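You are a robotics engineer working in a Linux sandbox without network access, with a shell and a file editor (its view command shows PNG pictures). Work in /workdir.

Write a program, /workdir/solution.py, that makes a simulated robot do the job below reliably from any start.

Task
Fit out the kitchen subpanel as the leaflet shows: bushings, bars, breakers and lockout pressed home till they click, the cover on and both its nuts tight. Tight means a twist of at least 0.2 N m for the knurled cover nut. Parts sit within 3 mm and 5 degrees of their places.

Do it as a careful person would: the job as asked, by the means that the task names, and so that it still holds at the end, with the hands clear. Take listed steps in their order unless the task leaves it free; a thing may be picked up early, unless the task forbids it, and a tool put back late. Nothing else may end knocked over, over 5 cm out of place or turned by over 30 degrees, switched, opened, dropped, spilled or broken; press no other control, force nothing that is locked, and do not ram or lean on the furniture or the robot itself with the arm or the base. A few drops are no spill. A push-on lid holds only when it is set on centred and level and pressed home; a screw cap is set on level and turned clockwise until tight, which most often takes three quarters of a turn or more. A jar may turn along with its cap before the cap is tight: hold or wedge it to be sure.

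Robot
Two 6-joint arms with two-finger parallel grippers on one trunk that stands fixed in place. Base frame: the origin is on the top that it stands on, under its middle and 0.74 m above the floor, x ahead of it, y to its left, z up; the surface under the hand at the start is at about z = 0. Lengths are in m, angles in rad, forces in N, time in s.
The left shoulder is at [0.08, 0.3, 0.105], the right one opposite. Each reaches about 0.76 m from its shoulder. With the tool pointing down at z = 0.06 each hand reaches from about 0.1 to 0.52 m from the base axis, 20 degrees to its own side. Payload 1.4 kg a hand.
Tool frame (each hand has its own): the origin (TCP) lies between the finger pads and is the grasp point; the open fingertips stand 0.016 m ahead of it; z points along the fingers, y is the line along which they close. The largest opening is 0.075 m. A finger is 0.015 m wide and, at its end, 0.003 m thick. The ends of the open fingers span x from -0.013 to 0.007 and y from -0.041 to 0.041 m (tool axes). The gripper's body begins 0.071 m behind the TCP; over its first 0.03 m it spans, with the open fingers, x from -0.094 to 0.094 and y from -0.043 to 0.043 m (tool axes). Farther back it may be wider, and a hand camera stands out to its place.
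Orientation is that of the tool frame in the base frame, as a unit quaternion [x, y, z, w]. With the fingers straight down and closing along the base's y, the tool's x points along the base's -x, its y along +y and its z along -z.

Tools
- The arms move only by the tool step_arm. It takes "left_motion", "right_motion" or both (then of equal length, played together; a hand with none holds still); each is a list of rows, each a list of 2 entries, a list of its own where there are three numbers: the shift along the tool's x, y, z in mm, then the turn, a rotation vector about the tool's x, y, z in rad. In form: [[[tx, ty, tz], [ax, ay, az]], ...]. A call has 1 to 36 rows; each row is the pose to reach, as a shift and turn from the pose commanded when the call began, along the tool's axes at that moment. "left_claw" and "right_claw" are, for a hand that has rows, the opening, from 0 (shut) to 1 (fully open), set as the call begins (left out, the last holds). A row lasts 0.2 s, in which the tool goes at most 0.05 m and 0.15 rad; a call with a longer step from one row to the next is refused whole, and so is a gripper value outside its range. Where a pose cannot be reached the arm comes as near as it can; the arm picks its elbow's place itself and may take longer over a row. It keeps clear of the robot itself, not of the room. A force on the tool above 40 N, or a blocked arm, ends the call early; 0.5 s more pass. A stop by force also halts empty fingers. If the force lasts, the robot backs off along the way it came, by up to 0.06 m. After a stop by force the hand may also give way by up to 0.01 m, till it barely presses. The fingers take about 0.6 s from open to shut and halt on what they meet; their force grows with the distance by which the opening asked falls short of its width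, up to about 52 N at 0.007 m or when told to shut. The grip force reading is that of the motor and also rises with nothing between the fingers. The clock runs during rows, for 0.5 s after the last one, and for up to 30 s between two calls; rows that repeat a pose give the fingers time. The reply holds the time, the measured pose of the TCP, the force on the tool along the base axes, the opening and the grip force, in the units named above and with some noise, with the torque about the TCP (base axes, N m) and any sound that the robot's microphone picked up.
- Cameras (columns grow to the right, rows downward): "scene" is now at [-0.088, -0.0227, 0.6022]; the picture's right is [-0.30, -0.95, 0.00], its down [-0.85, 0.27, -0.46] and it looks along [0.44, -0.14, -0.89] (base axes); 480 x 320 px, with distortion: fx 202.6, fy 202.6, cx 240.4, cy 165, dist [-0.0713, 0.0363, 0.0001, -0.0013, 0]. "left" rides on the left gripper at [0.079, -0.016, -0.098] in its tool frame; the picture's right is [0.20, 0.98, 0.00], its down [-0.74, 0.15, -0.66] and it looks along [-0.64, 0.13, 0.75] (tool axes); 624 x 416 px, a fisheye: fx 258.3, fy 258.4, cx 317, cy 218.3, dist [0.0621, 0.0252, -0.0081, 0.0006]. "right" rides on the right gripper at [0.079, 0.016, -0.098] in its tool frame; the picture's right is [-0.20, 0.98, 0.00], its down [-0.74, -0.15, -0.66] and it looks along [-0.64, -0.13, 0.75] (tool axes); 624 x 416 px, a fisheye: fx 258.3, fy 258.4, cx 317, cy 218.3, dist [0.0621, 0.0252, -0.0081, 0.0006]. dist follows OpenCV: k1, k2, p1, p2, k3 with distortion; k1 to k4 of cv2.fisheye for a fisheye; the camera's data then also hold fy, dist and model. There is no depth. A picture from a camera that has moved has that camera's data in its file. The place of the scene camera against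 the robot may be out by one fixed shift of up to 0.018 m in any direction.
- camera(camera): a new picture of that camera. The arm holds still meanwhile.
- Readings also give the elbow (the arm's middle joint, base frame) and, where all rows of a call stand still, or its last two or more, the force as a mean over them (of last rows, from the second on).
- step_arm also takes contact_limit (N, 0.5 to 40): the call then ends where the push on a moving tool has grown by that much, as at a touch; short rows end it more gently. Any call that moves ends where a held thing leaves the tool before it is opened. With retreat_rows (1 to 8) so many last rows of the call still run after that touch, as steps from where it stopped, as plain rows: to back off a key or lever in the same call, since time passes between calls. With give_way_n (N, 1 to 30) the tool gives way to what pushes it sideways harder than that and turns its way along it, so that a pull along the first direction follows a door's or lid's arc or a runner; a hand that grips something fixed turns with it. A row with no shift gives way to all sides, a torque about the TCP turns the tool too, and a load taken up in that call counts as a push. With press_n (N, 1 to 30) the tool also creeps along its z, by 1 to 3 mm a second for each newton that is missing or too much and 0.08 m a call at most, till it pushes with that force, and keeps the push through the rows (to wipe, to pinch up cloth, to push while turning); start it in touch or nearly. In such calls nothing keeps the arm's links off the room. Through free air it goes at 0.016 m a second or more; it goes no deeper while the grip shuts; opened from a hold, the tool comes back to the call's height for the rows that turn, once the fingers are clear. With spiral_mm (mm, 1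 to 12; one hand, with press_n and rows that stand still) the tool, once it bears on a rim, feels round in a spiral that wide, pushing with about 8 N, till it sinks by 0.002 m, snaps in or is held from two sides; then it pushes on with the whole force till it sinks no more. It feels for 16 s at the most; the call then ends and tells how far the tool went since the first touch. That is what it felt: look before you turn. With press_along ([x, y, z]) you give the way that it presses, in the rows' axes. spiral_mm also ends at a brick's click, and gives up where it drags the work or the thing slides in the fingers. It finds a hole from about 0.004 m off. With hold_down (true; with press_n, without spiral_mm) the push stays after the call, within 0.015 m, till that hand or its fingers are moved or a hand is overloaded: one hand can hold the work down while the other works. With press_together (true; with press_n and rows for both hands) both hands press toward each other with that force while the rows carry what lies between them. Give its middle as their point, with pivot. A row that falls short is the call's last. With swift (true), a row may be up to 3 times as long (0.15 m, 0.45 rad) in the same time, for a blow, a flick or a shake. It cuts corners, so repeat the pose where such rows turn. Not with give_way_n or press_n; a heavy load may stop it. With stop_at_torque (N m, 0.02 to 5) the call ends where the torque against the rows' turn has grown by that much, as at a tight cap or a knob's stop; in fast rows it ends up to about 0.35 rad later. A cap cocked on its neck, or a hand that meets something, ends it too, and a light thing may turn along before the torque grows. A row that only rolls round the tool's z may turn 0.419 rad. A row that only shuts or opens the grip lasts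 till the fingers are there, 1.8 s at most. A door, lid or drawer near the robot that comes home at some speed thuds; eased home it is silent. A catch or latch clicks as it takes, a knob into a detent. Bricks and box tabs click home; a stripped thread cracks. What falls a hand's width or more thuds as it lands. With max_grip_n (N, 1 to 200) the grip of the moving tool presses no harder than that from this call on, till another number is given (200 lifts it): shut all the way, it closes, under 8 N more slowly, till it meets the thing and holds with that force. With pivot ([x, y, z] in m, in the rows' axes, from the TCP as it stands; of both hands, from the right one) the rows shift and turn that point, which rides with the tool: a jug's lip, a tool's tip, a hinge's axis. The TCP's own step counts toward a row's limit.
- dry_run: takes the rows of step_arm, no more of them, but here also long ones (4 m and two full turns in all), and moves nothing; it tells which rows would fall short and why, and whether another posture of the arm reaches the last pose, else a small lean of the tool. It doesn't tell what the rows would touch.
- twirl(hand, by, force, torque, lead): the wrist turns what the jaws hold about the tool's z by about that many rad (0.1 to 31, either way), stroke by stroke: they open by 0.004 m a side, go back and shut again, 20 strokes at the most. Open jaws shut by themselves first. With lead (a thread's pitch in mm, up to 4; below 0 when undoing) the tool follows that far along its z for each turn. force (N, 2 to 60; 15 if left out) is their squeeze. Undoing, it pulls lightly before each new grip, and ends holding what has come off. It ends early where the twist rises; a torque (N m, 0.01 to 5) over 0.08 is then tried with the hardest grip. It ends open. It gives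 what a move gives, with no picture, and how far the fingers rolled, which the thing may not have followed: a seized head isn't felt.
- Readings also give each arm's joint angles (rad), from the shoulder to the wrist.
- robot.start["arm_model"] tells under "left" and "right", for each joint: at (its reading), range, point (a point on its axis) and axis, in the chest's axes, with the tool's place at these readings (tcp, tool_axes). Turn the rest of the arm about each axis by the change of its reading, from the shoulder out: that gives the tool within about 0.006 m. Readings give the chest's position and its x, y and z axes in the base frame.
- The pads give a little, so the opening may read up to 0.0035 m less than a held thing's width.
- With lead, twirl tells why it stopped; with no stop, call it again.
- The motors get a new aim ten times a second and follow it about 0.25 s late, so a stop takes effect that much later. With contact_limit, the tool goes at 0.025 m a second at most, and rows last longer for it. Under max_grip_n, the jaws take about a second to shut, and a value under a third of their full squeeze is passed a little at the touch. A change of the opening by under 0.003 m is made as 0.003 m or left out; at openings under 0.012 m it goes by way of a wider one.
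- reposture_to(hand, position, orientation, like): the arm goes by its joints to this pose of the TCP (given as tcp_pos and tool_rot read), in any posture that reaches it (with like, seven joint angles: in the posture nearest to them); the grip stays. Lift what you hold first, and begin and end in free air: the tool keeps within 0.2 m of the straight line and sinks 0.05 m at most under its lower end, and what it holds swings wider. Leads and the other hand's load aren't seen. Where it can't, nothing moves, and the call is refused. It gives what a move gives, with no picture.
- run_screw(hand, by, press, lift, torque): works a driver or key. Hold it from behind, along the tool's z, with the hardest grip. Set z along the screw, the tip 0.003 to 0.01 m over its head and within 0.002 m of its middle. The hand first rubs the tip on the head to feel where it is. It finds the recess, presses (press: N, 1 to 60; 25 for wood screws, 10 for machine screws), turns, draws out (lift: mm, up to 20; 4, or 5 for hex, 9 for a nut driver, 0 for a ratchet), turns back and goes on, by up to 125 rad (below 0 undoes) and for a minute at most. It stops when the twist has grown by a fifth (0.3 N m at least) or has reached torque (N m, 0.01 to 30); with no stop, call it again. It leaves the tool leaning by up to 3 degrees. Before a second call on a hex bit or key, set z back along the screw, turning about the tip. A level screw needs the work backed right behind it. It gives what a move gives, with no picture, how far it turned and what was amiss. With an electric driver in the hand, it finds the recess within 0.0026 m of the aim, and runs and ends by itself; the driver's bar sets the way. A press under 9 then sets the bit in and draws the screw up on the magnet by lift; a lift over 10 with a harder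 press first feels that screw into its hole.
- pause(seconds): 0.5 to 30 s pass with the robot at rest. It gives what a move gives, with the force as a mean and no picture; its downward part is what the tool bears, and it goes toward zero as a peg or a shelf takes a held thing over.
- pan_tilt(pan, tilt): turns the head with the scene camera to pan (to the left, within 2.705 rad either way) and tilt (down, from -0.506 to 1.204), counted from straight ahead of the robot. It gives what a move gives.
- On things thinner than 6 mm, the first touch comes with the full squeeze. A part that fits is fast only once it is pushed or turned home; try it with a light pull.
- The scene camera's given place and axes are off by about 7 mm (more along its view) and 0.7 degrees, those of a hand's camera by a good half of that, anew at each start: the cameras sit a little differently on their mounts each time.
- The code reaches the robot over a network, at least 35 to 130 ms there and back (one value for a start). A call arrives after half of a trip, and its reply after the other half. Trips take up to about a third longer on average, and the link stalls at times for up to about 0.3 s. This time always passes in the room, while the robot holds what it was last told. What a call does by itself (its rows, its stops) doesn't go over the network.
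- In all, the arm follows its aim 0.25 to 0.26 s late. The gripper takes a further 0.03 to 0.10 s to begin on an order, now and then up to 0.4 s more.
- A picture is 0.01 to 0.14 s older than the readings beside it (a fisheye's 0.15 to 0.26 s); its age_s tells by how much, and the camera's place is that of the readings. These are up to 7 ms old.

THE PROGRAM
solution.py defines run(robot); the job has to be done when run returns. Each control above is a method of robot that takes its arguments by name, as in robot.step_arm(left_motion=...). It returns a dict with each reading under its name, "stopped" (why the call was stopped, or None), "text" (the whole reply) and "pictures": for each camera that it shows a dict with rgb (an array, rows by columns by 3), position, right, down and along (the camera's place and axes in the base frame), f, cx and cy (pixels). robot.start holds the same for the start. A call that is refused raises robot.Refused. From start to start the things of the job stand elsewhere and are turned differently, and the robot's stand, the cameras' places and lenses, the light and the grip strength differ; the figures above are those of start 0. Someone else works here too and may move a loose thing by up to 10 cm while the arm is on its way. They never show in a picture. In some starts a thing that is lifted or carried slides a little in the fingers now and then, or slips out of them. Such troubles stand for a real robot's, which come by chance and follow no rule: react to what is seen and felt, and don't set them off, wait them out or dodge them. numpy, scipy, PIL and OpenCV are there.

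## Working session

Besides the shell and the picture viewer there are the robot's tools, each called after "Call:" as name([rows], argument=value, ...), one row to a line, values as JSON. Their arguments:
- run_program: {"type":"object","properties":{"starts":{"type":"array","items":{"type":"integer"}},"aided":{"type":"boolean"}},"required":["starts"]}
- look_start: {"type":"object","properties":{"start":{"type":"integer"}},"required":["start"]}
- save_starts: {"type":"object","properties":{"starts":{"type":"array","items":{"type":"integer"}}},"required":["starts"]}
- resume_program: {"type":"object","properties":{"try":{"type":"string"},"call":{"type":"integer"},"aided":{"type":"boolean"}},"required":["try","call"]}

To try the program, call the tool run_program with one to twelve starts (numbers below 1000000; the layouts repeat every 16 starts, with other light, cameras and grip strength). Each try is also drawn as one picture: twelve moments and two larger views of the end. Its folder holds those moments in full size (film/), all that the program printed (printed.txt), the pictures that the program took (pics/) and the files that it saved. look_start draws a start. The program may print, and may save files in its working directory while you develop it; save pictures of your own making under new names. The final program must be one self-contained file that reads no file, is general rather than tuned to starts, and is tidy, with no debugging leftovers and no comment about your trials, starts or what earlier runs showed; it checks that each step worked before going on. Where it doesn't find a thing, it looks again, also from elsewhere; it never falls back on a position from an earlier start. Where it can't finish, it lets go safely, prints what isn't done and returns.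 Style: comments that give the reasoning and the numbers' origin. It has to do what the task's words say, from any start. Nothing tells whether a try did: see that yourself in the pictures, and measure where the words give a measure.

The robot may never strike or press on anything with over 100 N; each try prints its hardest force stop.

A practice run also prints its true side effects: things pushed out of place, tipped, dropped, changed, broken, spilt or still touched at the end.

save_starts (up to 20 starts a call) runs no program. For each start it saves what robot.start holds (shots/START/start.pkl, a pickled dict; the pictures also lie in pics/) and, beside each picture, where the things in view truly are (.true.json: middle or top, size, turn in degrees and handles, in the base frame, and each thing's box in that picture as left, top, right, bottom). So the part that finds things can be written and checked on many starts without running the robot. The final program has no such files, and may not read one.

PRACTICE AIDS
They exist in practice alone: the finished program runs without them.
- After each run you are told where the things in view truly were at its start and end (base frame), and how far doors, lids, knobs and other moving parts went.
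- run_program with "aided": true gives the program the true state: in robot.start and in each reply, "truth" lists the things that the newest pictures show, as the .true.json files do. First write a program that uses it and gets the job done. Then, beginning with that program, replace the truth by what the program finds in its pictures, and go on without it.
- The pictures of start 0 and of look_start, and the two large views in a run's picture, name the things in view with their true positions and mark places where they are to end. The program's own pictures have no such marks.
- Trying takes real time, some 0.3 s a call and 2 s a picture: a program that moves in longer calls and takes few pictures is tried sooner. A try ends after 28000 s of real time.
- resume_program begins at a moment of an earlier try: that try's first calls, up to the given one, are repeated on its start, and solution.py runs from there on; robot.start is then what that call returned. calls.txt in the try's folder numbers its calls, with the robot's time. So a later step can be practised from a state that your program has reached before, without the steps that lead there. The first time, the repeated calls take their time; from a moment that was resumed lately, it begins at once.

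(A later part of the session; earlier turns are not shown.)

```bash
cd /workdir && cat src/a_geom.py src/d_body.py
```

```text
import copy
import itertools
import math
import re
from collections import namedtuple

import cv2
import numpy as np
from scipy.ndimage import map_coordinates
from scipy.optimize import least_squares
from scipy.spatial.transform import Rotation

MM = 1e-3
DEG = np.pi / 180
UP = np.array([0.0, 0.0, 1.0])


# ----------------------------------------------------------------------------
# Poses: 4 x 4 matrices.  A "twist" is a shift and a rotation vector.
# ----------------------------------------------------------------------------

def rot(v):
    return cv2.Rodrigues(np.asarray(v, float).reshape(3, 1))[0]


def rotvec(R):
    return Rotation.from_matrix(R).as_rotvec()


def pose(p=(0, 0, 0), R=None):
    T = np.eye(4)
    T[:3, 3] = p
    if R is not None:
        T[:3, :3] = R
    return T


def flat(x, y, yaw=0.0, z=0.0):
    """The pose of a thing that stands upright."""
    return pose((x, y, z), rot(UP * yaw))


def inv(T):
    return pose(-T[:3, :3].T @ T[:3, 3], T[:3, :3].T)


def apply(T, X):
    return np.asarray(X, float) @ T[:3, :3].T + T[:3, 3]


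def moved(T, twist):
    """T shifted and turned along and about its own axes."""
    return T @ pose(twist[:3], rot(twist[3:]))


def twist_to(A, B):
    """The twist that moves A to B."""
    D = inv(A) @ B
    return np.r_[D[:3, 3], rotvec(D[:3, :3])]


def shifted(T, d):
    """T shifted along the outer frame's axes."""
    return pose(T[:3, 3] + d, T[:3, :3])


def raised(T, h):
    return shifted(T, UP * h)


def blend(A, B, f):
    return moved(A, f * twist_to(A, B))


def yaw_of(T):
    return np.arctan2(T[1, 0] - T[0, 1], T[0, 0] + T[1, 1])


def tilt_of(T):
    return np.arccos(np.clip(T[2, 2], -1, 1))


def wrap(a, period=2 * np.pi):
    return (a + period / 2) % period - period / 2


def unit(v):
    return v / (np.linalg.norm(v, axis=-1, keepdims=True) + 1e-12)


def norm(v):
    return float(np.linalg.norm(v))


def hand_down(yaw, lean=(0.0, 0.0)):
    """The tool's axes: fingers down, the camera looking toward `yaw`, then the
    fingertips swung by the angle |lean| toward the level direction `lean`."""
    return rot((lean[1], -lean[0], 0)) @ rot(UP * yaw) @ np.diag([-1.0, 1.0, -1.0])


def facing(T):
    """The yaw toward which the camera of a tool at T looks."""
    return yaw_of(T @ pose(R=hand_down(0)))


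class Lens:
    """Between a camera's own axes (right, down, along) and its pixels."""

    def __init__(self, pic):
        self.f = np.array([pic["f"], pic.get("fy", pic["f"])], float)
        self.c = np.array([pic["cx"], pic["cy"]], float)
        self.k = np.array(pic["dist"], float)
        self.fisheye = pic["model"] == "fisheye"
        self.size = pic["rgb"].shape[1::-1]

    def _stretch(self, t):
        k, t2 = self.k, t * t
        return 1 + t2 * (k[0] + t2 * (k[1] + t2 * (k[2] + t2 * k[3])))

    def _distort(self, xy):
        k, x, y = self.k, xy[..., 0], xy[..., 1]
        r2 = x * x + y * y
        g = 1 + r2 * (k[0] + r2 * (k[1] + r2 * k[4]))
        return np.stack([x * g + 2 * k[2] * x * y + k[3] * (r2 + 2 * x * x),
                         y * g + 2 * k[3] * x * y + k[2] * (r2 + 2 * y * y)], -1)

    def pixel(self, X):
        if not self.fisheye:
            return self._distort(X[..., :2] / np.maximum(X[..., 2:], 1e-3)) * self.f + self.c
        r = np.hypot(X[..., 0], X[..., 1]) + 1e-12
        t = np.arctan2(r, X[..., 2])
        return X[..., :2] * (t * self._stretch(t) / r)[..., None] * self.f + self.c

    def ray(self, uv):
        d = (np.asarray(uv, float) - self.c) / self.f
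        if not self.fisheye:
            xy = d
            for _ in range(12):
                xy = xy + d - self._distort(xy)
            return unit(np.concatenate([xy, np.ones_like(xy[..., :1])], -1))
        r = np.hypot(d[..., 0], d[..., 1]) + 1e-12
        t = r
        for _ in range(8):
            t = r / self._stretch(t)
        return np.concatenate([d * (np.sin(t) / r)[..., None], np.cos(t)[..., None]], -1)

    def slope(self, X):
        """d pixel / d X, n x 2 x 3."""
        uv = self.pixel(X)
        return np.stack([(self.pixel(X + 1e-6 * e) - uv) / 1e-6 for e in np.eye(3)], -1)


def camera_place(pic):
    u, _, vt = np.linalg.svd(np.array([pic["right"], pic["down"], pic["along"]], float).T)
    return pose(pic["position"], u @ vt)


# ----------------------------------------------------------------------------
# The robot's body: where an arm is for given joint angles, and what room it needs.
# ----------------------------------------------------------------------------

class Chain:
    """One arm's kinematics in closed form.  The six angles are: swing about the base, rise of the
    upper arm, bend of the elbow, bend of the wrist, sideways lean and roll of the tool."""

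    def __init__(self, model, chest):
        used = [0, 1, 3, 4, 5, 6]  # the model's third joint is fixed
        point, axis = np.array(model["point"])[used] + chest, np.array(model["axis"])[used]
        tool = pose(np.array(model["tcp"]) + chest, Rotation.from_matrix(np.array(model["tool_axes"]).T).as_matrix())
        wrist = point[5] + axis[5] * (axis[5] @ (point[4] - point[5]))  # where the last two axes meet
        self.base, self.wrist = point[0] * (1, 1, 0), apply(inv(tool), wrist)
        out = unit((wrist - self.base) * (1, 1, 0))
        in_plane = np.c_[(np.vstack([point[1:4], wrist]) - self.base) @ out, np.r_[point[1:4, 2], wrist[2]]]
        self.shoulder, self.links = in_plane[0], np.linalg.norm(np.diff(in_plane, axis=0), axis=1)
        rising = np.cross(out, UP)
        sense = np.sign((axis * [UP, rising, rising, rising, out, -tool[:3, 2]]).sum(1))
        ends = self.solve(tool) + (sense * (np.array(model["range"])[used].T - np.array(model["at"])[used]))
        self.low, self.high = ends.min(0), ends.max(0)

    def solve(self, T):
        """The angles for a tool pose.  Beyond reach the elbow's angle passes its limit."""
        x, y, z = T[:3, :3] @ self.wrist + T[:3, 3] - self.base
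        swing = math.atan2(y, x)
        M = rot(-swing * UP) @ T[:3, :3] * (-1, 1, -1)
        lean, side, roll = math.atan2(-M[0, 2], M[2, 2]), -math.asin(np.clip(M[1, 2], -1, 1)), math.atan2(M[1, 0], M[1, 1])
        a, b, c = self.links
        r, h = math.hypot(x, y) - c * math.sin(lean) - self.shoulder[0], z + c * math.cos(lean) - self.shoulder[1]
        cosine = (r * r + h * h - a * a - b * b) / (2 * a * b)
        elbow = -math.acos(max(cosine, -1)) if cosine < 1 else cosine - 1
        rise = math.atan2(h, r) - math.atan2(b * math.sin(elbow), a + b * math.cos(elbow))
        return np.array([swing, rise, elbow, lean - rise - elbow, side, roll])

    def bones(self, q):
        """The shoulder, elbow, wrist joint and wrist centre."""
        slopes = np.cumsum(q[1:4]) - (0, 0, np.pi / 2)
        r = self.shoulder[0] + np.cumsum(np.r_[0, self.links * np.cos(slopes)])
        z = self.shoulder[1] + np.cumsum(np.r_[0, self.links * np.sin(slopes)])
        return self.base + np.c_[r * math.cos(q[0]), r * math.sin(q[0]), z]

    def tool(self, q):
        R = rot(UP * q[0]) @ rot((0, -q[1:4].sum(), 0)) @ rot((q[4], 0, 0)) @ hand_down(q[5])
        return pose(self.bones(q)[3] - R @ self.wrist, R)

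    def slack(self, q):
        """How far the nearest joint is from its limit.  A nearly straight elbow counts as a limit too."""
        return min((q - self.low).min(), (self.high - q).min(), -0.3 - q[2])

    def own_room(self, q, hand):
        """How far the hand's spheres stay outside the 56 mm that the controller keeps clear round the upper arm."""
        shoulder, elbow = self.bones(q)[:2]
        centres, bone = apply(self.tool(q), hand[:, :3]) - shoulder, elbow - shoulder
        nearest = np.outer(np.clip(centres @ bone / (bone @ bone), 0, 1), bone)
        return (np.linalg.norm(centres - nearest, axis=1) - hand[:, 3]).min() - 56 * MM

    def spheres(self, q):
        """The forearm and the wrist motor, which sticks out ahead: rows of centre and radius."""
        _, elbow, joint, wrist = self.bones(q)
        lean = q[1:4].sum()
        ahead = np.array([math.cos(q[0]) * math.cos(lean), math.sin(q[0]) * math.cos(lean), math.sin(lean)])
        centres = np.vstack([np.linspace(elbow, joint, 7), wrist + np.outer((0, 0.035, 0.07), ahead)])
        return np.c_[centres, np.full(len(centres), 0.043)]


FULL_OPENING = 0.075

# A finger's cross-sections in tool axes (mm): z, back edge x, front edge x, and its inner and outer face
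# counted outward from the pad.  The first table is measured from its outline in the hand cameras, the
# second by touching it to an edge: it is felt 2 mm sooner than seen, and has a heel that the camera misses.
FINGER = np.array([(15.3, -4.8, 7, 0, 2.3), (-11, -27.3, 7, 0, 7.1), (-50.3, -64.4, 7, 3.2, 23.4), (-71, -85, 7, 3.2, 30)]) * MM
FELT_FINGER = np.array([(17.5, -4.8, 7, 0, 2.3), (-9, -28, 7, 0, 6.8), (-33, -51, 7, 2, 16.5), (-49, -92, 7, 3.2, 23),
                        (-71, -94, 7, 3.2, 30)]) * MM
TIP = FELT_FINGER[0, 0]
# The slide that carries the fingers, from the figures given for the gripper's body.
SLIDE = np.array(list(itertools.product(np.linspace(-0.085, 0, 6), np.linspace(-0.06, 0.06, 7), [-0.083])))


def skin_between(a, b, spacing):
    """Points on the skin of the left-hand finger, shut, between two of its cross-sections."""
    points = []
    for z, back, front, inner, outer in np.linspace(a, b, 2 + int(np.abs(a - b).max() / spacing)):
        xs, ys = np.linspace(back, front, 2 + int((front - back) / spacing)), np.linspace(inner, outer, 2 + int((outer - inner) / spacing))
        points += [(x, y, z) for x in xs for y in ys if x in (xs[0], xs[-1]) or y in (ys[0], ys[-1])]
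    return np.array(points)


SEEN_SKIN = [skin_between(a, b, 8 * MM) for a, b in zip(FINGER, FINGER[1:])]
FELT_SKIN = [skin_between(a, b, s * MM) for a, b, s in zip(FELT_FINGER, FELT_FINGER[1:], (4, 6, 9, 14))]


def finger_points(opening, skin=FELT_SKIN):
    return [(piece + (0, opening / 2, 0)) * (1, side, 1) for side in (-1, 1) for piece in skin]


def finger_outline(opening):
    """Points and directions round the fingers' ends, as their own camera sees them."""
    z, back, front, inner, outer = FINGER[:3].T
    loop = np.vstack([np.c_[front, outer, z][::-1], [(front[0], 0, z[0])], np.c_[back, inner, z]])
    points, directions = [], []
    for side in (-1, 1):
        corners = (loop + (0, opening / 2, 0)) * (1, side, 1)
        for a, b, n, part in zip(corners, corners[1:], (20, 14, 1, 5, 14, 10), (1, 1, 1, 1, 1, 0.6)):
            points.append(a + np.outer((np.arange(n) + 0.5) / n * part, b - a))
            directions.append(np.tile(side * unit(b - a), (n, 1)))
    return np.vstack(points), np.vstack(directions)


def hand_spheres(opening, camera):
    """The hand in tool axes as rows of centre and radius: fingers, slide, motor, camera and its stick."""
    groups = [(np.vstack(finger_points(opening)), 0.0), (SLIDE, 0.013),
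              (np.array([(-0.044, 0, z) for z in (-0.11, -0.14)]), 0.04),
              (camera[None, :3, 3] - 0.008 * camera[:3, 2], 0.021),
              (np.linspace(camera[:3, 3] - 0.03 * camera[:3, 2], (-0.03, 0, -0.13), 5), 0.012)]
    return np.vstack([np.c_[centres, np.full(len(centres), r)] for centres, r in groups])


def placed(T, spheres):
    return np.c_[apply(T, spheres[:, :3]), spheres[:, 3]]


def clearance(spheres, things, enough=0.03):
    """The least distance from the spheres to the things, up to `enough`."""
    least = enough
    for thing in things:
        local = apply(inv(thing.T), spheres[:, :3])
        near = (np.abs(local - thing.shape.middle) - thing.shape.half).max(1) - spheres[:, 3] < least
        if near.any():
            least = min(least, (thing.shape.distance(local[near]) - spheres[near, 3]).min())
    return least


class Calibration:
    """What lies between an arm's readings and where it truly is.  It is fitted to sightings of the
    box, which is screwed to the bench, and of the arm's own fingers."""

    # Sigmas before any sighting.  The cameras' are those given; the joints' cover the stated 2 to 6 degrees.
    SPREAD = np.r_[np.full(6, 2.5 * DEG),         # each joint's offset
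                   np.full(4, 1.5 * DEG),         # four joints' sag under the arm's weight
                   spread_of(20, 1, 1, 1)[:3],    # the base's shift against where the box is taken to be
                   spread_of(5, 5, 0.4, 0.4)]     # the camera's shift and turn on its mount
    UNEXPLAINED = spread_of(0.5, 0.5, 0.15, 0.15)  # what this model leaves over in one sighting

    def __init__(self, chain, camera):
        self.chain, self.given_camera = chain, camera
        self.values = np.zeros(len(self.SPREAD))
        self.sightings, self.fingers = [], None

    def _error(self, q, values):
        rise, slope, lean = np.cumsum(q[1:4])
        levers = (0, math.cos(rise) + math.cos(slope) - 1, math.cos(slope) + math.sin(lean) / 2 - 1,
                  math.sin(lean) * math.cos(q[4]), math.sin(q[4]) * math.cos(lean), 0)
        return values[:6] + np.r_[0, values[6:10], 0] * levers

    def tool(self, q, values=None):
        """Where the tool is when the joints read q."""
        values = self.values if values is None else values
        return shifted(self.chain.tool(q + self._error(q, values)), values[10:13])

    def solve(self, T):
        """What the joints read when the tool is at T."""
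        true = self.chain.solve(shifted(T, -self.values[10:13]))
        return true - self._error(true - self._error(true, self.values), self.values)

    def camera(self, values=None):
        """The camera in tool axes."""
        return moved(self.given_camera, (self.values if values is None else values)[13:])

    def note_box(self, q, view, fit):
        """Keeps one sighting: the box as the camera saw it with the joints at q."""
        seen = inv(view.place) @ fit.T
        self.sightings.append((q, seen, self._weight(seen, fit.information, self.UNEXPLAINED)))

    def note_fingers(self, view, fit):
        seen = inv(view.place) @ fit.T
        self.fingers = (seen, self._weight(seen, fit.information, self.UNEXPLAINED / 3))

    @staticmethod
    def _weight(seen, information, noise):
        """Turns a twist at the camera into errors of unit size."""
        R, p = seen[:3, :3], seen[:3, 3]
        to_camera = np.block([[R, np.cross(p, R.T).T], [np.zeros((3, 3)), R]])
        covariance = to_camera @ np.linalg.inv(information + np.eye(6)) @ to_camera.T + np.diag(noise ** 2)
        return np.linalg.inv(np.linalg.cholesky(covariance))

    def refit(self, box):
        def errors(values):
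            camera = self.camera(values)
            rows = [w @ twist_to(self.tool(q, values) @ camera, box @ inv(seen)) for q, seen, w in self.sightings[-40:]]
            rows = [row / (1 + row @ row / 20) ** 0.25 for row in rows]  # a bad sighting must not pull hard
            if self.fingers:
                rows.append(self.fingers[1] @ twist_to(camera, inv(self.fingers[0])))
            return np.concatenate(rows + [values / self.SPREAD])

        self.values = least_squares(errors, self.values, x_scale=self.SPREAD, method="lm", ftol=1e-3).x
```

```bash
cd /workdir && cat src/b_shapes.py src/e_arm.py
```

```text
# ----------------------------------------------------------------------------
# The things as blocks and upright discs.  Sizes are in mm, measured from many
# hand-camera pictures of the parts.  Each thing's origin is the middle of its
# foot, and its axes are those of the box once it is fitted: x to the back,
# y to the left.
# ----------------------------------------------------------------------------

# How the hand cameras show an upward face of each material (sRGB).
COLOURS = dict(wood=(135, 115, 88), grey=(70, 68, 63), rim=(116, 111, 101), lid=(135, 132, 124), black=(44, 41, 38),
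               white=(163, 154, 140), steel=(115, 110, 100), mirror=(115, 110, 100), hole=(23, 19, 13), copper=(103, 56, 32),
               green=(44, 96, 50), yellow=(170, 132, 27), blue=(49, 74, 128), orange=(170, 82, 37),
               bore=(53, 23, 10), red=(161, 51, 43), brass=(126, 87, 30), paper=(191, 181, 164),
               card=(107, 100, 87), label=(205, 173, 40))
# The light comes from above: upright faces are this much darker, in logs, but for those that the bench lights up.
SHADE, LIT_SIDES = 0.4, dict(white=0.12, green=0.12, rim=0.0)


def tint(rgb):
    """Log brightness and two log colour ratios; a shadow changes only the first."""
    r, g, b = np.moveaxis(np.log(np.asarray(rgb, np.float32) + 12), -1, 0)
    return np.stack([(r + g + b) / 3, 1.5 * (r - g), 1.2 * ((r + g) / 2 - b)], -1)


Solid = namedtuple("Solid", "round colour lo hi sharp")  # sharp: its edges show well enough to fit


def block(colour, x, y, z, sharp=True):
    """x, y and z are ranges; one number h stands for -h to h."""
    lo, hi = np.array([sorted(r) if np.ndim(r) else (-r, r) for r in (x, y, z)], float).T * MM
    return Solid(False, colour, lo, hi, sharp)


def disc(colour, x, y, r, z, sharp=True):
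    return block(colour, (x - r, x + r), (y - r, y + r), z, sharp)._replace(round=True)


def frame(colour, x, y, wall, z, sharp=True):
    """Four walls inside the ranges x and y."""
    return [block(colour, (x[0], x[0] + wall), y, z, sharp), block(colour, (x[1] - wall, x[1]), y, z, sharp),
            block(colour, x, (y[0], y[0] + wall), z, sharp), block(colour, x, (y[1] - wall, y[1]), z, sharp)]


class Shape:
    """Solids, with points along their edges to look for in a picture.
    With `slant`, the whole leans back by that much x for each z."""

    def __init__(self, solids, spacing=2.5 * MM, slant=0.0):
        self.solids = solids
        self.lean, self.unlean = (np.eye(3) + np.outer(UP, (s, 0, 0)) for s in (slant, -slant))
        self.round, self.shiny = np.array([s.round for s in solids]), np.array([s.colour == "mirror" for s in solids])
        self.lo, self.hi = np.array([s.lo for s in solids]), np.array([s.hi for s in solids])
        self.tint = tint([COLOURS[s.colour] for s in solids])
        self.shade = np.outer([LIT_SIDES.get(s.colour, SHADE) for s in solids], (1, 0, 0))
        lo, hi = (self.lo @ self.lean).min(0), (self.hi @ self.lean).max(0)
        self.middle, self.half, self.radius = (lo + hi) / 2, (hi - lo) / 2, norm(hi - lo) / 2
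        # Points along one straight edge err alike, so each of a long edge's counts less.
        rows = [(P, D, np.full(len(P), k), np.full(len(P), 0.6 if s.round else min(1, 2 / len(P) ** 0.5)), faces)
                for k, s in enumerate(solids) for P, D, faces in self._edges_of(s, spacing)]
        P, D, K, weight, faces = (np.concatenate(column) for column in zip(*rows))
        sharp = np.array([s.sharp for s in solids])[K]
        self.points = P @ self.lean
        self.fixed_edges = (self.points[sharp], unit(D @ self.lean)[sharp], K[sharp], weight[sharp])
        self.faces = faces[sharp] @ self.unlean.T

    @staticmethod
    def _edges_of(s, spacing):
        """Each edge's points, directions, and the normals of the two faces that meet in it."""
        size, middle = s.hi - s.lo, (s.lo + s.hi) / 2
        printed = size[2] < 0.5 * MM
        if s.round:
            a = np.linspace(0, 2 * np.pi, max(16, int(4 * size[0] / spacing)), endpoint=False)
            out, along = np.c_[np.cos(a), np.sin(a), 0 * a], np.c_[-np.sin(a), np.cos(a), 0 * a]
            for end in (1,) if printed else (-1, 1):
                yield middle + (out + end * UP) * size / 2, along, np.stack([out, 0 * out + end * UP], 1)
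            return
        for axis in range(3):
            length, along = size[axis] - 2 * MM, np.eye(3)[axis]  # corners are blurred: keep 1 mm from them
            n = int(length / spacing * (1.7 if length < 13 * MM else 1))
            for signs in itertools.product((-1, 1), (1,) if printed else (-1, 1)) if n > 0 else ():
                corner, steps = np.insert(signs, axis, 0), ((np.arange(n) + 0.5) / n - 0.5) * length
                yield (middle + corner * size / 2 + np.outer(steps, along), np.tile(along, (n, 1)),
                       np.tile(np.delete(np.diag(corner), axis, 0), (n, 1, 1)))

    def edges(self, eye):
        """Points, their directions, solids and weights on the edges that face the eye, the discs' outlines included."""
        front = np.einsum("nfk,nk->nf", self.faces, eye - self.fixed_edges[0]).max(1) > 0
        parts = [[column[front] for column in self.fixed_edges]]
        for k, s in enumerate(self.solids):
            if s.round and s.sharp and s.hi[2] - s.lo[2] > 4 * MM:
                middle, r = (s.lo + s.hi)[:2] / 2, (s.hi[0] - s.lo[0]) / 2
                v = eye[:2] - middle
                z = s.lo[2] + (s.hi[2] - s.lo[2]) * np.array([0.2, 0.4, 0.6, 0.8])
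                for a in np.arctan2(v[1], v[0]) + np.array([-1, 1]) * np.arccos(r / max(r, norm(v))):
                    xy = middle + r * np.array([np.cos(a), np.sin(a)])
                    parts.append((np.c_[np.tile(xy, (4, 1)), z], np.tile(UP, (4, 1)), np.full(4, k), np.ones(4)))
        return [np.concatenate(column) for column in zip(*parts)]

    def cast(self, eye, rays):
        """Where rays first hit: the distance, the solid and the axis of the face."""
        eye, rays = eye @ self.unlean, rays @ self.unlean + 1e-12
        best, solid, face = np.full(len(rays), np.inf), np.zeros(len(rays), int), np.zeros(len(rays), int)
        per = np.ascontiguousarray(1 / rays.T)
        level = (rays[:, :2] ** 2).sum(1)
        for k, s in enumerate(self.solids):
            a, b = (s.lo - eye)[:, None] * per, (s.hi - eye)[:, None] * per
            near, far = np.minimum(a, b), np.maximum(a, b)
            if s.round:
                c, r = ((s.lo + s.hi) / 2 - eye)[:2], (s.hi[0] - s.lo[0]) / 2
                ahead = rays[:, :2] @ c
                square = ahead ** 2 - level * (c @ c - r * r)
                root = np.sqrt(np.maximum(square, 0))
                near[:2], far[:2] = np.where(square > 0, (ahead - root) / level, np.inf), (ahead + root) / level
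            t = near.max(0)
            hit = (t < far.min(0)) & (t > 0) & (t < best)
            best[hit], solid[hit], face[hit] = t[hit], k, near[:, hit].argmax(0)
        return best, solid, face

    def distance(self, points):
        """From each point to the nearest solid; below zero inside one."""
        out = np.abs((points @ self.unlean)[:, None] - (self.lo + self.hi) / 2)
        over = out - (self.hi - self.lo) / 2
        if self.round.any():
            rim = np.hypot(out[:, self.round, 0], out[:, self.round, 1]) - (self.hi - self.lo)[self.round, 0] / 2
            over[:, self.round, 0], over[:, self.round, 1] = rim, -1.0
        over[..., 0] /= norm(self.lean[2])
        return (np.linalg.norm(np.maximum(over, 0), axis=2) + np.minimum(over.max(2), 0)).min(1)


FLOOR, RIM, STUD_TOP = 16.0, 62.0, 76.0
HOLES = [(-68.0, y) for y in (90.0, 30.0, -30.0, -90.0)]
HOLDERS = dict(neutral=(-30.0, 52.0), ground=(-30.0, -52.0))
STUDS = [(-30.0, 119.0), (-30.0, -119.0)]
RAIL_X, RAIL_FLOOR, PITCH = 45.0, 19.5, 28.0


def box_solids():
    solids = [block("grey", 98, 133, (14, FLOOR), sharp=False)] + frame("rim", (-100, 100), (-135, 135), 3, (13, RIM))
    solids += frame("grey", (-97, 97), (-132, 132), 0.05, (FLOOR, RIM - 0.05), sharp=False)  # the walls are dark inside
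    solids += [block("wood", x, 159, (0, 12), sharp=False) for x in ((-46, -17), (57, 86))]
    solids += [disc("hole", x, y, 11.1, (FLOOR, FLOOR + 0.05)) for x, y in HOLES]
    for colour, (x, y) in zip(("white", "green"), HOLDERS.values()):
        solids += frame(colour, (x - 11.2, x + 11.2), (y - 44.2, y + 44.2), 4, (FLOOR, 25))
        solids += [block(colour, (x - 10, x + 10), (y - 43, y + 43), (FLOOR, 17), sharp=False)]
    for x, y in STUDS:
        solids += [disc("grey", x, y, 6.6, (FLOOR, RIM)), disc("white", x, y, 3, (RIM, STUD_TOP))]
    solids += [block("black", (2, 88), 112, (FLOOR, RAIL_FLOOR), sharp=False),
               block("black", (2, 6), 116.5, (FLOOR, 31)), block("black", (84, 88), 116.5, (FLOOR, 31), sharp=False),
               block("copper", (47, 69.4), 106.4, (RAIL_FLOOR, RAIL_FLOOR + 0.3))]
    solids += [block("black", (3, 87), (k * PITCH - 1, k * PITCH + 1), (FLOOR, 27)) for k in (-4, -3, -2, -1, 0, 1, 2, 4)]
    return solids


def breaker_solids(body, top, half, handle, screws):
    return [block(body, 37.8, half, (0, 40)), block(top, 23, half, (40, 56)),
            block("black", (-14.1, -5.8), handle, (56, 67))] + [disc("steel", -30.5, y, 4.3, (40, 40.4)) for y in screws]


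def bar_solids(colour):
    return [block(colour, 7, 40, (0, 12.3)), block("mirror", 5.2, 37.8, (12.3, 21.6))]


SHAPES = {kind: Shape(solids) for kind, solids in dict(
    bushing=[disc("orange", 0, 0, 9.7, (0, 10.5)), disc("orange", 0, 0, 15, (10.5, 21.3)),
             disc("bore", 0, 0, 7.7, (21.3, 21.35), sharp=False)],
    neutral=bar_solids("white"), ground=bar_solids("green"),
    main=breaker_solids("black", "black", 26.3, 19.5, (-14, 14)),
    yellow=breaker_solids("black", "yellow", 12.4, 5.7, (0,)),
    blue=breaker_solids("black", "blue", 12.4, 5.7, (0,)),
    white=breaker_solids("white", "white", 12.4, 5.7, (0,)),
    cover=[block("lid", (-105, 20), 140, (0, 3)), block("lid", (69.4, 105), 140, (0, 3)),
           block("lid", (20, 69.4), (112.4, 140), (0, 3)), block("lid", (20, 69.4), (-140, -112.4), (0, 3)),
           block("black", (-19.7, -6.5), 34.3, (3, 30)), block("label", (-81.7, -53.9), 40, (3, 3.1)),
           block("white", (73.7, 83.2), 110, (3, 3.1))] + [disc("hole", x, y, 3.8, (3, 3.05)) for x, y in STUDS],
    nut=[disc("brass", 0, 0, 12.5, (0, 13.7)), disc("bore", 0, 0, 3.3, (13.7, 13.75))],
    lockout=[block("red", 8, 23.4, (0, 20))]).items()}
SHAPES["box"] = Shape(box_solids(), 4 * MM)
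# The leaflet stands on a plate, its origin in the middle of its lower edge, with a prop behind it.
SHAPES["leaflet"] = Shape([block("paper", (0, 3), 210, (0, 259)), block("card", (3, 190), 210, (0, 2)),
                           block("card", (3, 90), 160, (2, 130), sharp=False)], 8 * MM, slant=0.52)
# The robot's own feet: the head's mast, and each arm's plate and pedestal.
SHAPES["mast"] = Shape([disc("grey", -30, 0, 55, (0, 600), sharp=False)])
SHAPES["pedestal"] = Shape([block("black", 32, 102, (0, 5), sharp=False), disc("black", 0, 0, 48, (0, 150), sharp=False)])
# The room that a parked arm takes, from its base along its swing.
SHAPES["parked arm"] = Shape([block("black", (-60, 300), 65, (120, 480), sharp=False)])


# ----------------------------------------------------------------------------
# Moving an arm.  All poses here are true poses; the calibration turns them into readings.
# ----------------------------------------------------------------------------

class Trouble(Exception):
    """A step didn't go as planned.  The job looks again and retries."""


def ramp(rows):
    """Fractions of a way that would take `rows` rows at full speed, begun and ended gently."""
    for n in itertools.count(1):
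        steps = np.minimum(np.minimum(np.arange(n), np.arange(n)[::-1]) + 0.7, 2.5) / 2.5
        if steps.sum() >= rows:
            return np.cumsum(steps) / steps.sum()


class Arm:
    ROW_SHIFT, ROW_TURN = 0.04, 0.13  # a little under what one row may do
    STIFFNESS = 3500.0                # N/m, as measured by pressing on the bench

    def __init__(self, robot, side):
        self.robot, self.side, start = robot, side, robot.start
        self.chain = Chain(start["arm_model"][side], np.array(start["chest position"]))
        self.snapped = False  # whether the part at work was last heard to snap home, not to pop out
        self.take(start)
        self.aim = self.reading  # the pose last commanded, from which rows are counted
        self.calibration = Calibration(self.chain, inv(self.reading) @ camera_place(start["pictures"][side]))
        self.bias = np.zeros(6)  # added to the joints' aims against their friction
        self.held = self.grasp = None  # the thing in the fingers, in tool axes, and how it was taken
        self.as_gripped = None         # its pose and its edges at the moment of the grip
        self.aim_guessed = False

    def take(self, reply):
        turn = Rotation.from_quat(reply[self.side + "_tool_rot"]).as_matrix()
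        self.reading = pose(reply[self.side + "_tcp_pos"], turn)
        self.q = self.chain.solve(self.reading)
        self.opening, self.force = reply[self.side + "_width"], np.array(reply[self.side + "_force"])
        self.reply = reply
        self.listen(reply)

    def listen(self, reply):
        for sound in re.findall("snap|click|pop", " ".join(re.findall("^heard.*", reply.get("text", ""), re.M))):
            self.snapped = sound != "pop"

    @property
    def T(self):
        return self.calibration.tool(self.q)

    def solve(self, T):
        return self.calibration.solve(T)

    def slack(self, T):
        return self.chain.slack(self.solve(T))

    def look(self):
        reply = self.robot.camera(camera=self.side)
        self.listen(reply)
        if "heard" in reply["text"]: dev_print("  note camera", reply["text"])  #DEV
        pic = reply["pictures"][self.side]
        view = self.view_of(pic)
        dev_picture(self, pic, view)  #DEV
        return view

    def view_of(self, pic, q=None):
        """The picture as taken from here, or as it would be with the joints at q and the fingers open."""
        T, opening = (self.T, self.opening) if q is None else (self.calibration.tool(q), FULL_OPENING)
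        view = View(pic, T @ self.calibration.camera())
        for points in finger_points(opening, SEEN_SKIN) + [np.vstack([SLIDE + (0.01, 0, 0.018), SLIDE - (0, 0, 0.04)])]:
            view.hide(apply(T, points))
        return view

    def find_fingers(self, view):
        """Measures how the camera sits by the dark outline of the empty fingers."""
        P, D = finger_outline(self.opening)
        view = copy.copy(view)
        view.place = self.calibration.given_camera

        def outline(T):
            normals = view.normals(apply(T, P), D @ T[:3, :3].T)[1]
            return P, normals, np.tile((0.7, 0.0, 0.0), (len(P), 1)), np.ones(len(P))

        fits = [view.adjust(pose(np.array(shift) * MM), spread_of(6, 6, 0.4, 0.4), outline, (16, 10, 6, 4, 2, 2))
                for shift in ((0, 0, 0), (5, 0, 0), (-5, 0, 0), (0, 5, 0), (0, -5, 0))]
        return view, max(fits, key=lambda fit: fit.share)

    def play(self, joints, opening=None, **options):
        """Runs through rows of joint angles.  Returns why it was stopped, or None."""
        if any(self.chain.slack(q) < -0.1 for q in joints):
            raise Trouble("the way is out of reach")
        poses, most = [self.aim], np.array([0.048, 0.145]) * (3 if options.get("swift") else 1)
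        for T in map(self.chain.tool, joints):  # a step that is too long for one row is cut up
            last = poses[-1]
            n = math.ceil(max(1, *np.linalg.norm(twist_to(last, T).reshape(2, 3), axis=1) / most))
            poses += [blend(last, T, (k + 1) / n) for k in range(n)]
        for first in range(1, len(poses), 36):
            twists = [twist_to(self.aim, T) for T in poses[first:first + 36]]
            arguments = {self.side + "_motion": [[list(t[:3] / MM), list(t[3:])] for t in twists], **options}
            if opening is not None:
                arguments[self.side + "_claw"] = float(np.clip(opening / FULL_OPENING, 0, 1))
            try:
                self.take(self.robot.step_arm(**arguments))
            except self.robot.Refused as why:
                raise Trouble(f"a move was refused: {why}")
            self.aim = poses[first + len(twists) - 1]
            dev_move(self, arguments)  #DEV
            if self.reply["stopped"] or "out of reach" in self.reply["text"]:
                self.aim, self.bias, self.aim_guessed = self.reading, np.zeros(6), False
                return self.reply["stopped"] or "out of reach"
        return None

    def rows_through(self, waypoints, pace=1.0):
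        """Rows from the present aim through joint angles, slowing at each."""
        rows, a = [], self.chain.solve(self.aim)
        for b in waypoints:
            poses = [self.chain.tool(q) for q in np.linspace(a, b, 7)]
            steps = np.array([twist_to(A, B) for A, B in zip(poses, poses[1:])]) * 6
            shift, turn = np.linalg.norm(steps[:, :3], axis=1).max(), np.linalg.norm(steps[:, 3:], axis=1).max()
            rows += [a + f * (b - a) for f in ramp(max(shift / self.ROW_SHIFT / pace, turn / self.ROW_TURN))]
            a = b
        return rows

    def rows_to(self, T, pace=0.4):
        """Rows along the straight line to a pose."""
        start = self.calibration.tool(self.chain.solve(self.aim) - self.bias)
        way = twist_to(start, T)
        rows = max(norm(way[:3]) / self.ROW_SHIFT / pace, norm(way[3:]) / self.ROW_TURN)
        return [self.solve(blend(start, T, f)) + self.bias for f in ramp(rows)]

    def free_move(self, rows, opening=None, rest=1):
        """A move that should touch nothing.  If it is stopped, the arm goes back the way it came."""
        way = np.array([self.q] + rows)
        stopped = self.play(rows + rows[-1:] * rest, opening)
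        if stopped:
            self.play(list(way[np.abs(way - self.q).max(1).argmin()::-1]))
            raise Trouble(f"the {self.side} arm was stopped: {stopped}")
        if self.aim_guessed or norm(twist_to(self.aim, self.reading)[:3]) > 15 * MM:  # more than friction leaves
            self.aim, self.aim_guessed = pose(self.reading[:3, 3], self.aim[:3, :3]), False

    def follow(self, waypoints, opening=None, pace=1.0):
        self.bias = np.zeros(6)
        self.free_move(self.rows_through(waypoints, pace), opening)

    def line(self, T, opening=None, pace=0.4, rest=1):
        self.free_move(self.rows_to(T, pace), opening, rest)

    def settle(self, T, point=(0, 0, 0), within=0.7 * MM):
        """Friction leaves the joints a few mrad short, so their aims are nudged until the given
        point of the tool stands where it should.  Height matters less than place."""
        for _ in range(4):
            off = (apply(T, point) - apply(self.T, point)) * (1, 1, 0.6)
            if norm(off) < within and norm(twist_to(self.T, T)[3:]) < 0.7 * DEG:
                break
            self.bias = np.clip(self.bias + 0.8 * (self.solve(T) - self.q), -0.02, 0.02)
            self.line(T, rest=0)

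    def still(self, seconds):
        return [self.chain.solve(self.aim)] * round(seconds / 0.2)

    def grip(self, opening, seconds=1.0, **options):
        """Opens or shuts the fingers where the hand stands."""
        return self.play(self.still(seconds), opening, **options)

    def press(self, force, rows, down=-UP, **options):
        """Plays the rows while the tool creeps along `down` till it pushes with that force."""
        along = self.chain.tool(rows[0])[:3, :3].T @ down
        if not self.play(rows, press_n=force, press_along=list(along), **options):
            # The creep stays in the commanded pose, by an amount that isn't told.
            sunk = (self.reading[:3, 3] - self.aim[:3, 3]) @ down + max(0, -self.force @ down) / self.STIFFNESS
            self.aim, self.aim_guessed = shifted(self.aim, down * sunk), True

    def nudge(self, shift, **options):
        """Moves the aim, and with it the push if the tool is against something."""
        return self.play([self.chain.solve(shifted(self.aim, shift * f)) for f in (0.4, 0.8, 1, 1)], **options)

    def touch(self, force, most=0.0, down=-UP):
        """Lets the tool creep till it bears on something with that force, or has gone `most` and more.
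        In free air it goes at least 1.5 mm a second for each newton."""
        first, seconds = self.reading[:3, 3] @ down, np.clip(most / MM / 3 / force + 0.6, 1.2, 3.0)
        while True:
            before = self.reading[:3, 3] @ down
            self.press(force, self.still(seconds), down)
            now = self.reading[:3, 3] @ down
            if now - before < 0.7 * MM * force * seconds or now - first > most:
                break
            seconds = 1.0
        # A stop at a touch makes the measured pose the commanded one.  That takes all strain off the
        # hand, so that it doesn't spring aside when it lets go.
        self.nudge(3 * MM * down, contact_limit=1)

    def spheres(self, q, hand):
        """The whole arm at the joint angles q, given the hand's spheres in tool axes."""
        return np.vstack([placed(self.calibration.tool(q), hand), self.chain.spheres(q)])

    def hand(self, opening=None, held=None):
        """The hand's spheres, with those of a thing in it."""
        hand = hand_spheres(self.opening if opening is None else opening, self.calibration.camera())
        if held is None:
            return hand
        points = apply(held.T, held.shape.points[::2])
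        return np.vstack([hand, np.c_[points, np.zeros(len(points))]])
```

```bash
cd /workdir && cat src/f_route.py src/g_grasp.py src/h_world.py
```

```text
# ----------------------------------------------------------------------------
# Ways through the air.
# ----------------------------------------------------------------------------

SLACK = 0.06         # planned postures keep this far from the joints' limits, for calibration to use up
CRUISE = 90 * MM     # above the studs and every loose part, wherever someone may have put it
MARGIN = 10 * MM     # kept from everything on the way
TIPS = UP * TIP      # between the fingertips, in tool axes


def lowest(spheres):
    return (spheres[:, 2] - spheres[:, 3]).min()


def lifted(arm, q, hand, height):
    """Joint angles with all of the hand above `height`: straight up while the wrist allows it,
    then by the shoulder, which lets the tool lean outward."""
    for _ in range(80):
        missing = height - lowest(placed(arm.calibration.tool(q), hand))
        if missing < 0.5 * MM:
            break
        up = arm.solve(raised(arm.calibration.tool(q), min(missing, 0.01)))
        q = up if arm.chain.slack(up) > min(2 * SLACK, arm.chain.slack(q)) else q + (0, 0.02, 0, 0, 0, 0)
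    return q


def tucked(arm, q):
    """The hand drawn in toward the arm's base, with the same swing and roll."""
    out = np.array([math.cos(q[0]), math.sin(q[0])])
    inward = arm.chain.solve(pose(np.r_[arm.chain.base[:2] + 0.2 * out, 0.16], hand_down(q[0])))
    return np.r_[q[0], inward[1:5], q[5]]


def room(arm, q, hand, things, enough=0.03):
    """How far the arm stays from the things, the bench and itself."""
    spheres = arm.spheres(q, hand)
    return min(clearance(spheres, things, enough), lowest(spheres), arm.chain.own_room(q, hand) + MARGIN / 2)


def route(arm, goal, things, hand=None):
    """Waypoints to the joint angles `goal`, as low and direct as is clear, or None."""
    hand, start = arm.hand(held=arm.held) if hand is None else hand, arm.q
    ends = [(arm.calibration.tool(q)[:3, 3], room(arm, q, hand, things) - 1.5 * MM) for q in (start, goal)]

    def clear(a, b, margin):
        travel = np.abs(b - a) @ (0.5, 0.5, 0.4, 0.25, 0.2, 0.13)  # each joint's longest lever
        for q in np.linspace(a, b, 2 + int(travel / 0.015)):
            here = arm.calibration.tool(q)[:3, 3]  # near an end that is itself tight, less room will do
            needed = min([margin] + [least + 0.1 * norm(here - end) for end, least in ends])
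            if arm.chain.slack(q) < min(0.01, arm.chain.slack(start)) or room(arm, q, hand, things, needed + MM) < needed:
                return False
        return True

    def ways():
        if norm((ends[0][0] - ends[1][0])[:2]) < 0.03:
            yield [start, goal]
        for height in CRUISE + np.array([0, 0.025, 0.06, 0.11]):
            up, down = lifted(arm, start, hand, height), lifted(arm, goal, hand, height)
            middle = (up + down) / 2
            sags = lowest(placed(arm.calibration.tool(middle), hand)) < height - 0.008
            yield [start, up] + [lifted(arm, middle, hand, height)] * int(sags) + [down, goal]
            inward = [lifted(arm, tucked(arm, q), hand, height) for q in (up, down)]
            for via in (inward[:1], inward[1:], inward):
                yield [start, up] + via + [down, goal]

    for margin in (MARGIN, 0.4 * MARGIN):
        for way in ways():
            way = [start] + [b for a, b in zip(way, way[1:]) if np.abs(b - a).max() > 1e-4]
            if all(clear(a, b, margin) for a, b in zip(way, way[1:])):
                return way[1:] or [goal]
    return None


def outward(arm, point):
    """The level direction from the arm's base to a point."""
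    return unit((point - arm.chain.base)[:2])


def vantage(arm, point, yaw, distance, things, lean=0.0, side=0.0):
    """Joint angles from which the hand's camera, facing `yaw`, has the point in the free part
    of its picture, just before the fingertips; None if there are none."""
    camera, out, hand = arm.calibration.camera()[:3, 3], outward(arm, point), arm.hand(held=arm.held)
    sight = camera + distance * unit(np.array([0.03, 0, 0]) - camera)
    for more in np.arange(lean, 1.2, 0.1):
        R = hand_down(yaw, more * out + side * out[::-1] * (-1, 1))
        q = arm.solve(pose(point - R @ sight, R))
        if arm.chain.slack(q) > SLACK and lowest(arm.spheres(q, hand)) > CRUISE - 0.008 \
                and room(arm, q, hand, things) > 0.025:
            return q
    return None


def above(arm, T, height, pivot=TIPS):
    """Joint angles with the tool that much above T.  The wrist can't hold it upright high up or
    far out, so it is leaned outward about `pivot` (tool axes) as far as need be."""
    point = apply(T, pivot) + UP * height
    out = outward(arm, point)
    for lean in np.arange(0, 1, 0.015):
        R = rot(lean * np.array([out[1], -out[0], 0])) @ T[:3, :3]
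        q = arm.solve(pose(point - R @ pivot, R))
        if arm.chain.slack(q) > SLACK / 2:
            return q
    return None


def climb(arm, T, start, end, pivot=TIPS, pace=0.5):
    """Rows that take the pivot straight up or down, from one height above T to another."""
    ends = [above(arm, T, height, pivot) for height in (start, end)]
    if ends[0] is None or ends[1] is None:
        raise Trouble("the way up or down is out of reach")
    rows = max(abs(end - start) / arm.ROW_SHIFT / pace, 2 * abs((ends[1] - ends[0])[1:4].sum()) / arm.ROW_TURN)
    return [above(arm, T, start + f * (end - start), pivot) + arm.bias for f in ramp(rows)]


# ----------------------------------------------------------------------------
# The job, and how each part can be held.
# ----------------------------------------------------------------------------

# A part's place in the box, and the heights above it at which the hand stops to look and correct:
# the last is 4 to 5 mm over the first thing that the part can touch.
Step = namedtuple("Step", "kind seat stops")


def step(kind, x, y, z, *stops):
    return Step(kind, flat(x * MM, y * MM, 0, z * MM), [stop * MM for stop in stops])


# The leaflet's pictures 2 to 9, in their order.  Breakers go from left to right, screws to the front.
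STEPS = [step("bushing", x, y, FLOOR - 10.5, 16) for x, y in HOLES]
STEPS += [step(kind, x, y, 17, 14) for kind, (x, y) in HOLDERS.items()]
STEPS += [step("main", RAIL_X, 3 * PITCH, RAIL_FLOOR, 50, 16)]
STEPS += [step(kind, RAIL_X, (1.5 - k) * PITCH, RAIL_FLOOR, 62, 16)
          for k, kind in enumerate(("yellow", "blue", "white", "yellow", "yellow", "blue"))]
STEPS += [step("cover", 0, 0, RIM, 34, 18)]
STEPS += [step("nut", x, y, RIM + 3, 16) for x, y in STUDS]
STEPS += [step("lockout", RAIL_X - 10, 3 * PITCH, RAIL_FLOOR + 56, 17)]

# Where along the part's x the pads bear and between which heights (mm), its width there, the ways
# the hand may face (degrees against the part), a cost that ranks the grips, how far each open finger
# stands off (mm), and whether the fingertips first come to rest on the part at the lower height.
Grip = namedtuple("Grip", "x low top width yaws cost play rests", defaults=(0.0, 8.0, False))
ACROSS_Y, ACROSS_X, ANY_WAY = (0, 180), (90, -90), range(-180, 180, 15)
# Seated breakers are 3 mm apart, too little for a finger, so they go in by the handle.  The tips then
# rest on the top, which carries the push.
NARROW_BREAKER = [Grip(-9, 56, 67, 11.4, ACROSS_Y, 0, 3.5, True), Grip(0, 44, 56, 46, ACROSS_X, 0.6), Grip(0, 44, 56, 24.8, ACROSS_Y, 0.6)]
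BAR = [Grip(0, 14.3, 21.6, 10.4, ACROSS_X)]
GRIPS = dict(bushing=[Grip(0, 13.5, 21.3, 29, ANY_WAY)], nut=[Grip(0, 4, 13.7, 25, ANY_WAY)],
             neutral=BAR, ground=BAR, yellow=NARROW_BREAKER, blue=NARROW_BREAKER, white=NARROW_BREAKER,
             main=[Grip(0, 44, 56, 52.6, ACROSS_Y), Grip(-9, 56, 67, 39, ACROSS_Y, 0.2, 3.5, True), Grip(0, 44, 56, 46, ACROSS_X, 0.3)],
             cover=[Grip(-13.1, 10, 30, 13.2, ACROSS_X)],
             lockout=[Grip(0, 8, 20, 16, ACROSS_X), Grip(0, 8, 20, 46.8, ACROSS_Y, 0.2)])
# To press a part home from above, the fingertips stand on its top in the same way.
PRESSES = dict(bushing=Grip(0, 21.3, 23, 19, ANY_WAY), main=Grip(4, 56, 58, 30, (0,)), lockout=Grip(0, 20, 22, 22, ACROSS_Y),
               **dict.fromkeys(("neutral", "ground"), Grip(0, 21.6, 23.6, 30, ACROSS_Y)),
               **dict.fromkeys(("yellow", "blue", "white"), Grip(0, 56, 58, 17, ACROSS_Y)))
LOW_PARTS = ("bushing", "nut", "lockout") + BARS
PAD = FELT_SKIN[0][FELT_SKIN[0][:, 1] == 0]
RELEASE = 3.0  # mm from each finger to the part after letting go

# hold: the tool in the part's axes once it is gripped; reach: the same while the part still stands.
Grasp = namedtuple("Grasp", "grip hold reach cost")


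def grasp_of(grip, yaw, lean, side):
    """Leaning about the line of closing lasts till the part is set down.  Leaning sideways
    lasts only till the pads shut and turn the part square to them."""
    R = hand_down(0, (lean, 0))
    pad = PAD @ R.T
    pad[:, 2] += grip.low * MM - pad[:, 2].min()
    bearing = pad[pad[:, 2] <= grip.top * MM].mean(0)
    tool = pose((-bearing[0], 0, grip.low * MM - (PAD @ R.T)[:, 2].min()), R)
    middle = pose(UP * bearing[2])
    tipped = raised(middle @ pose(R=rot((side, 0, 0))) @ inv(middle), 0.4 * abs(side) * grip.width * MM)
    facing = flat(grip.x * MM, 0, yaw)
    return Grasp(grip, facing @ tool, facing @ tipped @ tool, grip.cost + abs(lean) + 3 * abs(side))


GRASPS = {kind: sorted((grasp_of(grip, yaw * DEG, lean, side) for grip in grips for yaw in grip.yaws
                        for lean in (0, 0.1, 0.2, 0.3, 0.4, 0.5, 0.6, 0.7, 0.78, -0.15, -0.3, -0.45)
                        for side in ((0,) if grip.yaws is ANY_WAY or grip.rests else (0, 0.1, -0.1, 0.2, -0.2, 0.3, -0.3))),
                       key=lambda grasp: grasp.cost) for kind, grips in GRIPS.items()}


def opening_for(grip, play):
    return min((grip.width + 2 * play) * MM, FULL_OPENING)


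def awkwardness(arm, T, opening, things, spare=0.0, margin=1.0):
    """A cost for having the hand at T and `spare` above it; infinite if it doesn't reach or fit.
    A plan keeps the full margins, so that there is a part of them left when it is carried out."""
    q = arm.solve(T)
    if min(arm.chain.slack(q), arm.slack(raised(T, spare))) < SLACK * max(margin, 0.55):
        return np.inf
    hand = arm.hand(opening)
    spheres = arm.spheres(q, hand)
    gap = min(clearance(spheres, things, 8 * MM), lowest(spheres[spheres[:, 3] > 0]))
    if q[1] > 1.3:  # only a steep upper arm can be in the way, down there or above
        gap = min([gap] + [arm.chain.own_room(arm.solve(raised(T, h)), hand) for h in (0, 0.04, 0.08)])
    if gap < 1.5 * MM * margin:
        return np.inf
    sight = np.c_[np.linspace(TIPS, arm.calibration.camera()[:3, 3], 24)[3:], np.full(21, 4 * MM)]
    return 0.5 * (1 - gap / (8 * MM)) + 0.1 * abs(q[5]) + 0.4 * (clearance(placed(T, sight), things, MM) < 0)


def same_places(kind, T):
    """The poses that a part may have at the place T."""
    period = MARKS[kind].period or 15
    return [T @ flat(0, 0, yaw * DEG) for yaw in range(0, 360, period)]


def best_place(arm, kind, hold, grip, places, things, spare, margin=1.0):
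    """The handiest of the places for a part held that way: a cost and the place."""
    return min(((awkwardness(arm, T @ hold, opening_for(grip, RELEASE), things, spare, margin), T) for T in places),
               key=lambda option: option[0])


def best_grasp(arm, part, others, then, under=np.inf):
    """The cheapest grasp of a part, or None.  `then` tells the cost of what is to follow it."""
    best = None
    for grasp in GRASPS[part.kind]:
        if grasp.cost > under:
            break
        T = part.T @ grasp.reach
        cost = grasp.cost + awkwardness(arm, T, opening_for(grasp.grip, grasp.grip.play), others, 6 * MM)
        cost += 0.7 * sum(abs(wrap(facing(T) - yaw)) < 25 * DEG for yaw in part.shunned)
        if cost < under and (cost := cost + then(grasp)) < under:
            best, under = grasp._replace(cost=cost), cost
    return best


# ----------------------------------------------------------------------------
# What is known about the bench.
# ----------------------------------------------------------------------------

NEAR = 0.42  # beyond this distance from a hand's camera a part is too few pixels to trust


def upright(T):
    return flat(T[0, 3], T[1, 3], yaw_of(T), T[2, 3])


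class World:
    def __init__(self, arms):
        self.robot_parts = [Thing("mast", np.eye(4))] + [Thing("pedestal", pose(arm.chain.base)) for arm in arms]
        self.box = self.leaflet = None
        self.fitted, self.loose = [], []  # the steps done, and the parts that stand about

    def fixed(self):
        return [thing for thing in (self.box, self.leaflet) if thing] + self.robot_parts

    def things(self, but=None):
        return self.fixed() + [part for part in self.loose if part is not but]

    def of_kind(self, kind):
        return [part for part in self.loose if part.kind == kind]

    def in_box(self, part):
        return (np.abs(apply(inv(self.box.T), part.middle)[:2]) < (0.1, 0.135)).all()

    def add_to_box(self, done):
        """From now on the part counts as a piece of the box."""
        self.fitted.append(done)
        solids = [s._replace(lo=s.lo + step.seat[:3, 3], hi=s.hi + step.seat[:3, 3])
                  for step in self.fitted for s in SHAPES[step.kind].solids]
        self.box = Thing("box", self.box.T, Shape(box_solids() + solids, 4 * MM))

    def missing(self, held=()):
        """The kinds of which fewer are known than the job still needs."""
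        kinds = [step.kind for step in STEPS if not any(step is done for done in self.fitted)]
        # The gaudy kinds first: once known, they can't be taken for pale or dark ones.
        order = ("yellow", "blue", "bushing", "lockout", "ground", "cover", "white", "main", "neutral", "nut")
        return [kind for kind in order if len(self.of_kind(kind)) + held.count(kind) < kinds.count(kind)]

    def first_sight_of_box(self, view, turns):
        """The best fit of the box in a view whose camera may be centimetres and degrees off."""
        finder, best = Finder(view), Fit(None, None, 0.0, 0)
        guesses = [g for patch in finder.patches("box", [], 3) for g in finder.poses_at("box", patch, [], turns)]
        mark = pose(np.array(MARKS["box"].middle) * MM)
        for _, T in sorted(guesses, key=lambda guess: -guess[0])[:3]:
            if not view.lens.fisheye:
                fits = [view.fit(Thing("box", T), [], spread_of(15, 2, 0.7, 5), (4, 3, 2, 2))]
            else:
                starts = [T @ mark @ pose(R=rot(np.array(tilt) * DEG)) @ inv(mark)
                          for tilt in ((0, 0, 0), (4, 0, 0), (-4, 0, 0), (0, 4, 0), (0, -4, 0))]
                fits = (view.fit(Thing("box", S), [], spread_of(20, 15, 5, 5), (16, 16, 12, 8, 5, 3, 2, 2)) for S in starts)
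            for fit in fits:
                if fit.count > 150 and fit.share > best.share:
                    best = fit
                if best.share > 0.62:
                    return best
        return best if best.share > 0.5 else None

    def see_box(self, arm, view, held=()):
        """Where the box seems to be in this view, which also goes into the arm's calibration."""
        for reaches in ((8, 5, 3, 2, 2), (20, 14, 10, 6, 4, 2, 2)):
            fit = view.fit(self.box, self.things()[1:] + list(held), spread_of(6, 6, 1.5, 1.5), reaches)
            dev_print("    box", round(fit.share, 2), fit.count, (twist_to(self.box.T, fit.T) * TW).round(1))  #DEV
            if fit.share > 0.5 and fit.count > 100:
                arm.calibration.note_box(arm.q, view, fit)
                return fit.T
        return None

    @staticmethod
    def note(part, finder, others):
        finder.face(part, others)
        part.T, part.seen_in = upright(part.T), finder.view

    def update(self, view, held=()):
        """Refits the loose parts in view, forgets those that are gone and seeks those not known."""
        finder, eye, held = Finder(view), view.place[:3, 3], list(held)
        if self.leaflet:
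            fit = view.fit(self.leaflet, self.things()[:1] + self.loose, spread_of(8, 2, 0.3, 2), (8, 5, 3, 2))
            if fit.share > 0.5 and fit.count > 30 and norm(self.leaflet.middle - eye) < NEAR:
                self.leaflet.T = upright(fit.T)
        for part in sorted(self.loose, key=lambda part: norm(part.middle - eye)):
            distance, others = norm(part.middle - eye), self.things(part) + held
            if distance > NEAR or len(view.outline(part, others)[0]) < FEW + 4:
                continue
            surety, fit = finder.refind(part, others)
            dev_print("    see", part.kind, round(surety, 2), round(fit.share, 2), fit.count, round(distance, 2), (twist_to(part.T, fit.T) * TW).round(1)) if surety < 0.08 else 0  #DEV
            if surety > 0:
                part.T = fit.T
                self.note(part, finder, others)
            if surety < -0.12 and fit.share < 0.55 or part.kind in BARS and overlap(part, self.of_kind("cover")):
                self.loose.remove(part)  # the cover's white strip can pass for a bar
        for kind in self.missing([thing.kind for thing in held]):
            for part in finder.search(kind, self.things() + held, NEAR):
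                if kind in self.missing([thing.kind for thing in held]):
                    self.note(part, finder, self.things() + held)
                    self.loose.append(part)
                    dev_print("    new", kind, part.T[:3, 3].round(3), round(yaw_of(part.T) / DEG))  #DEV
```

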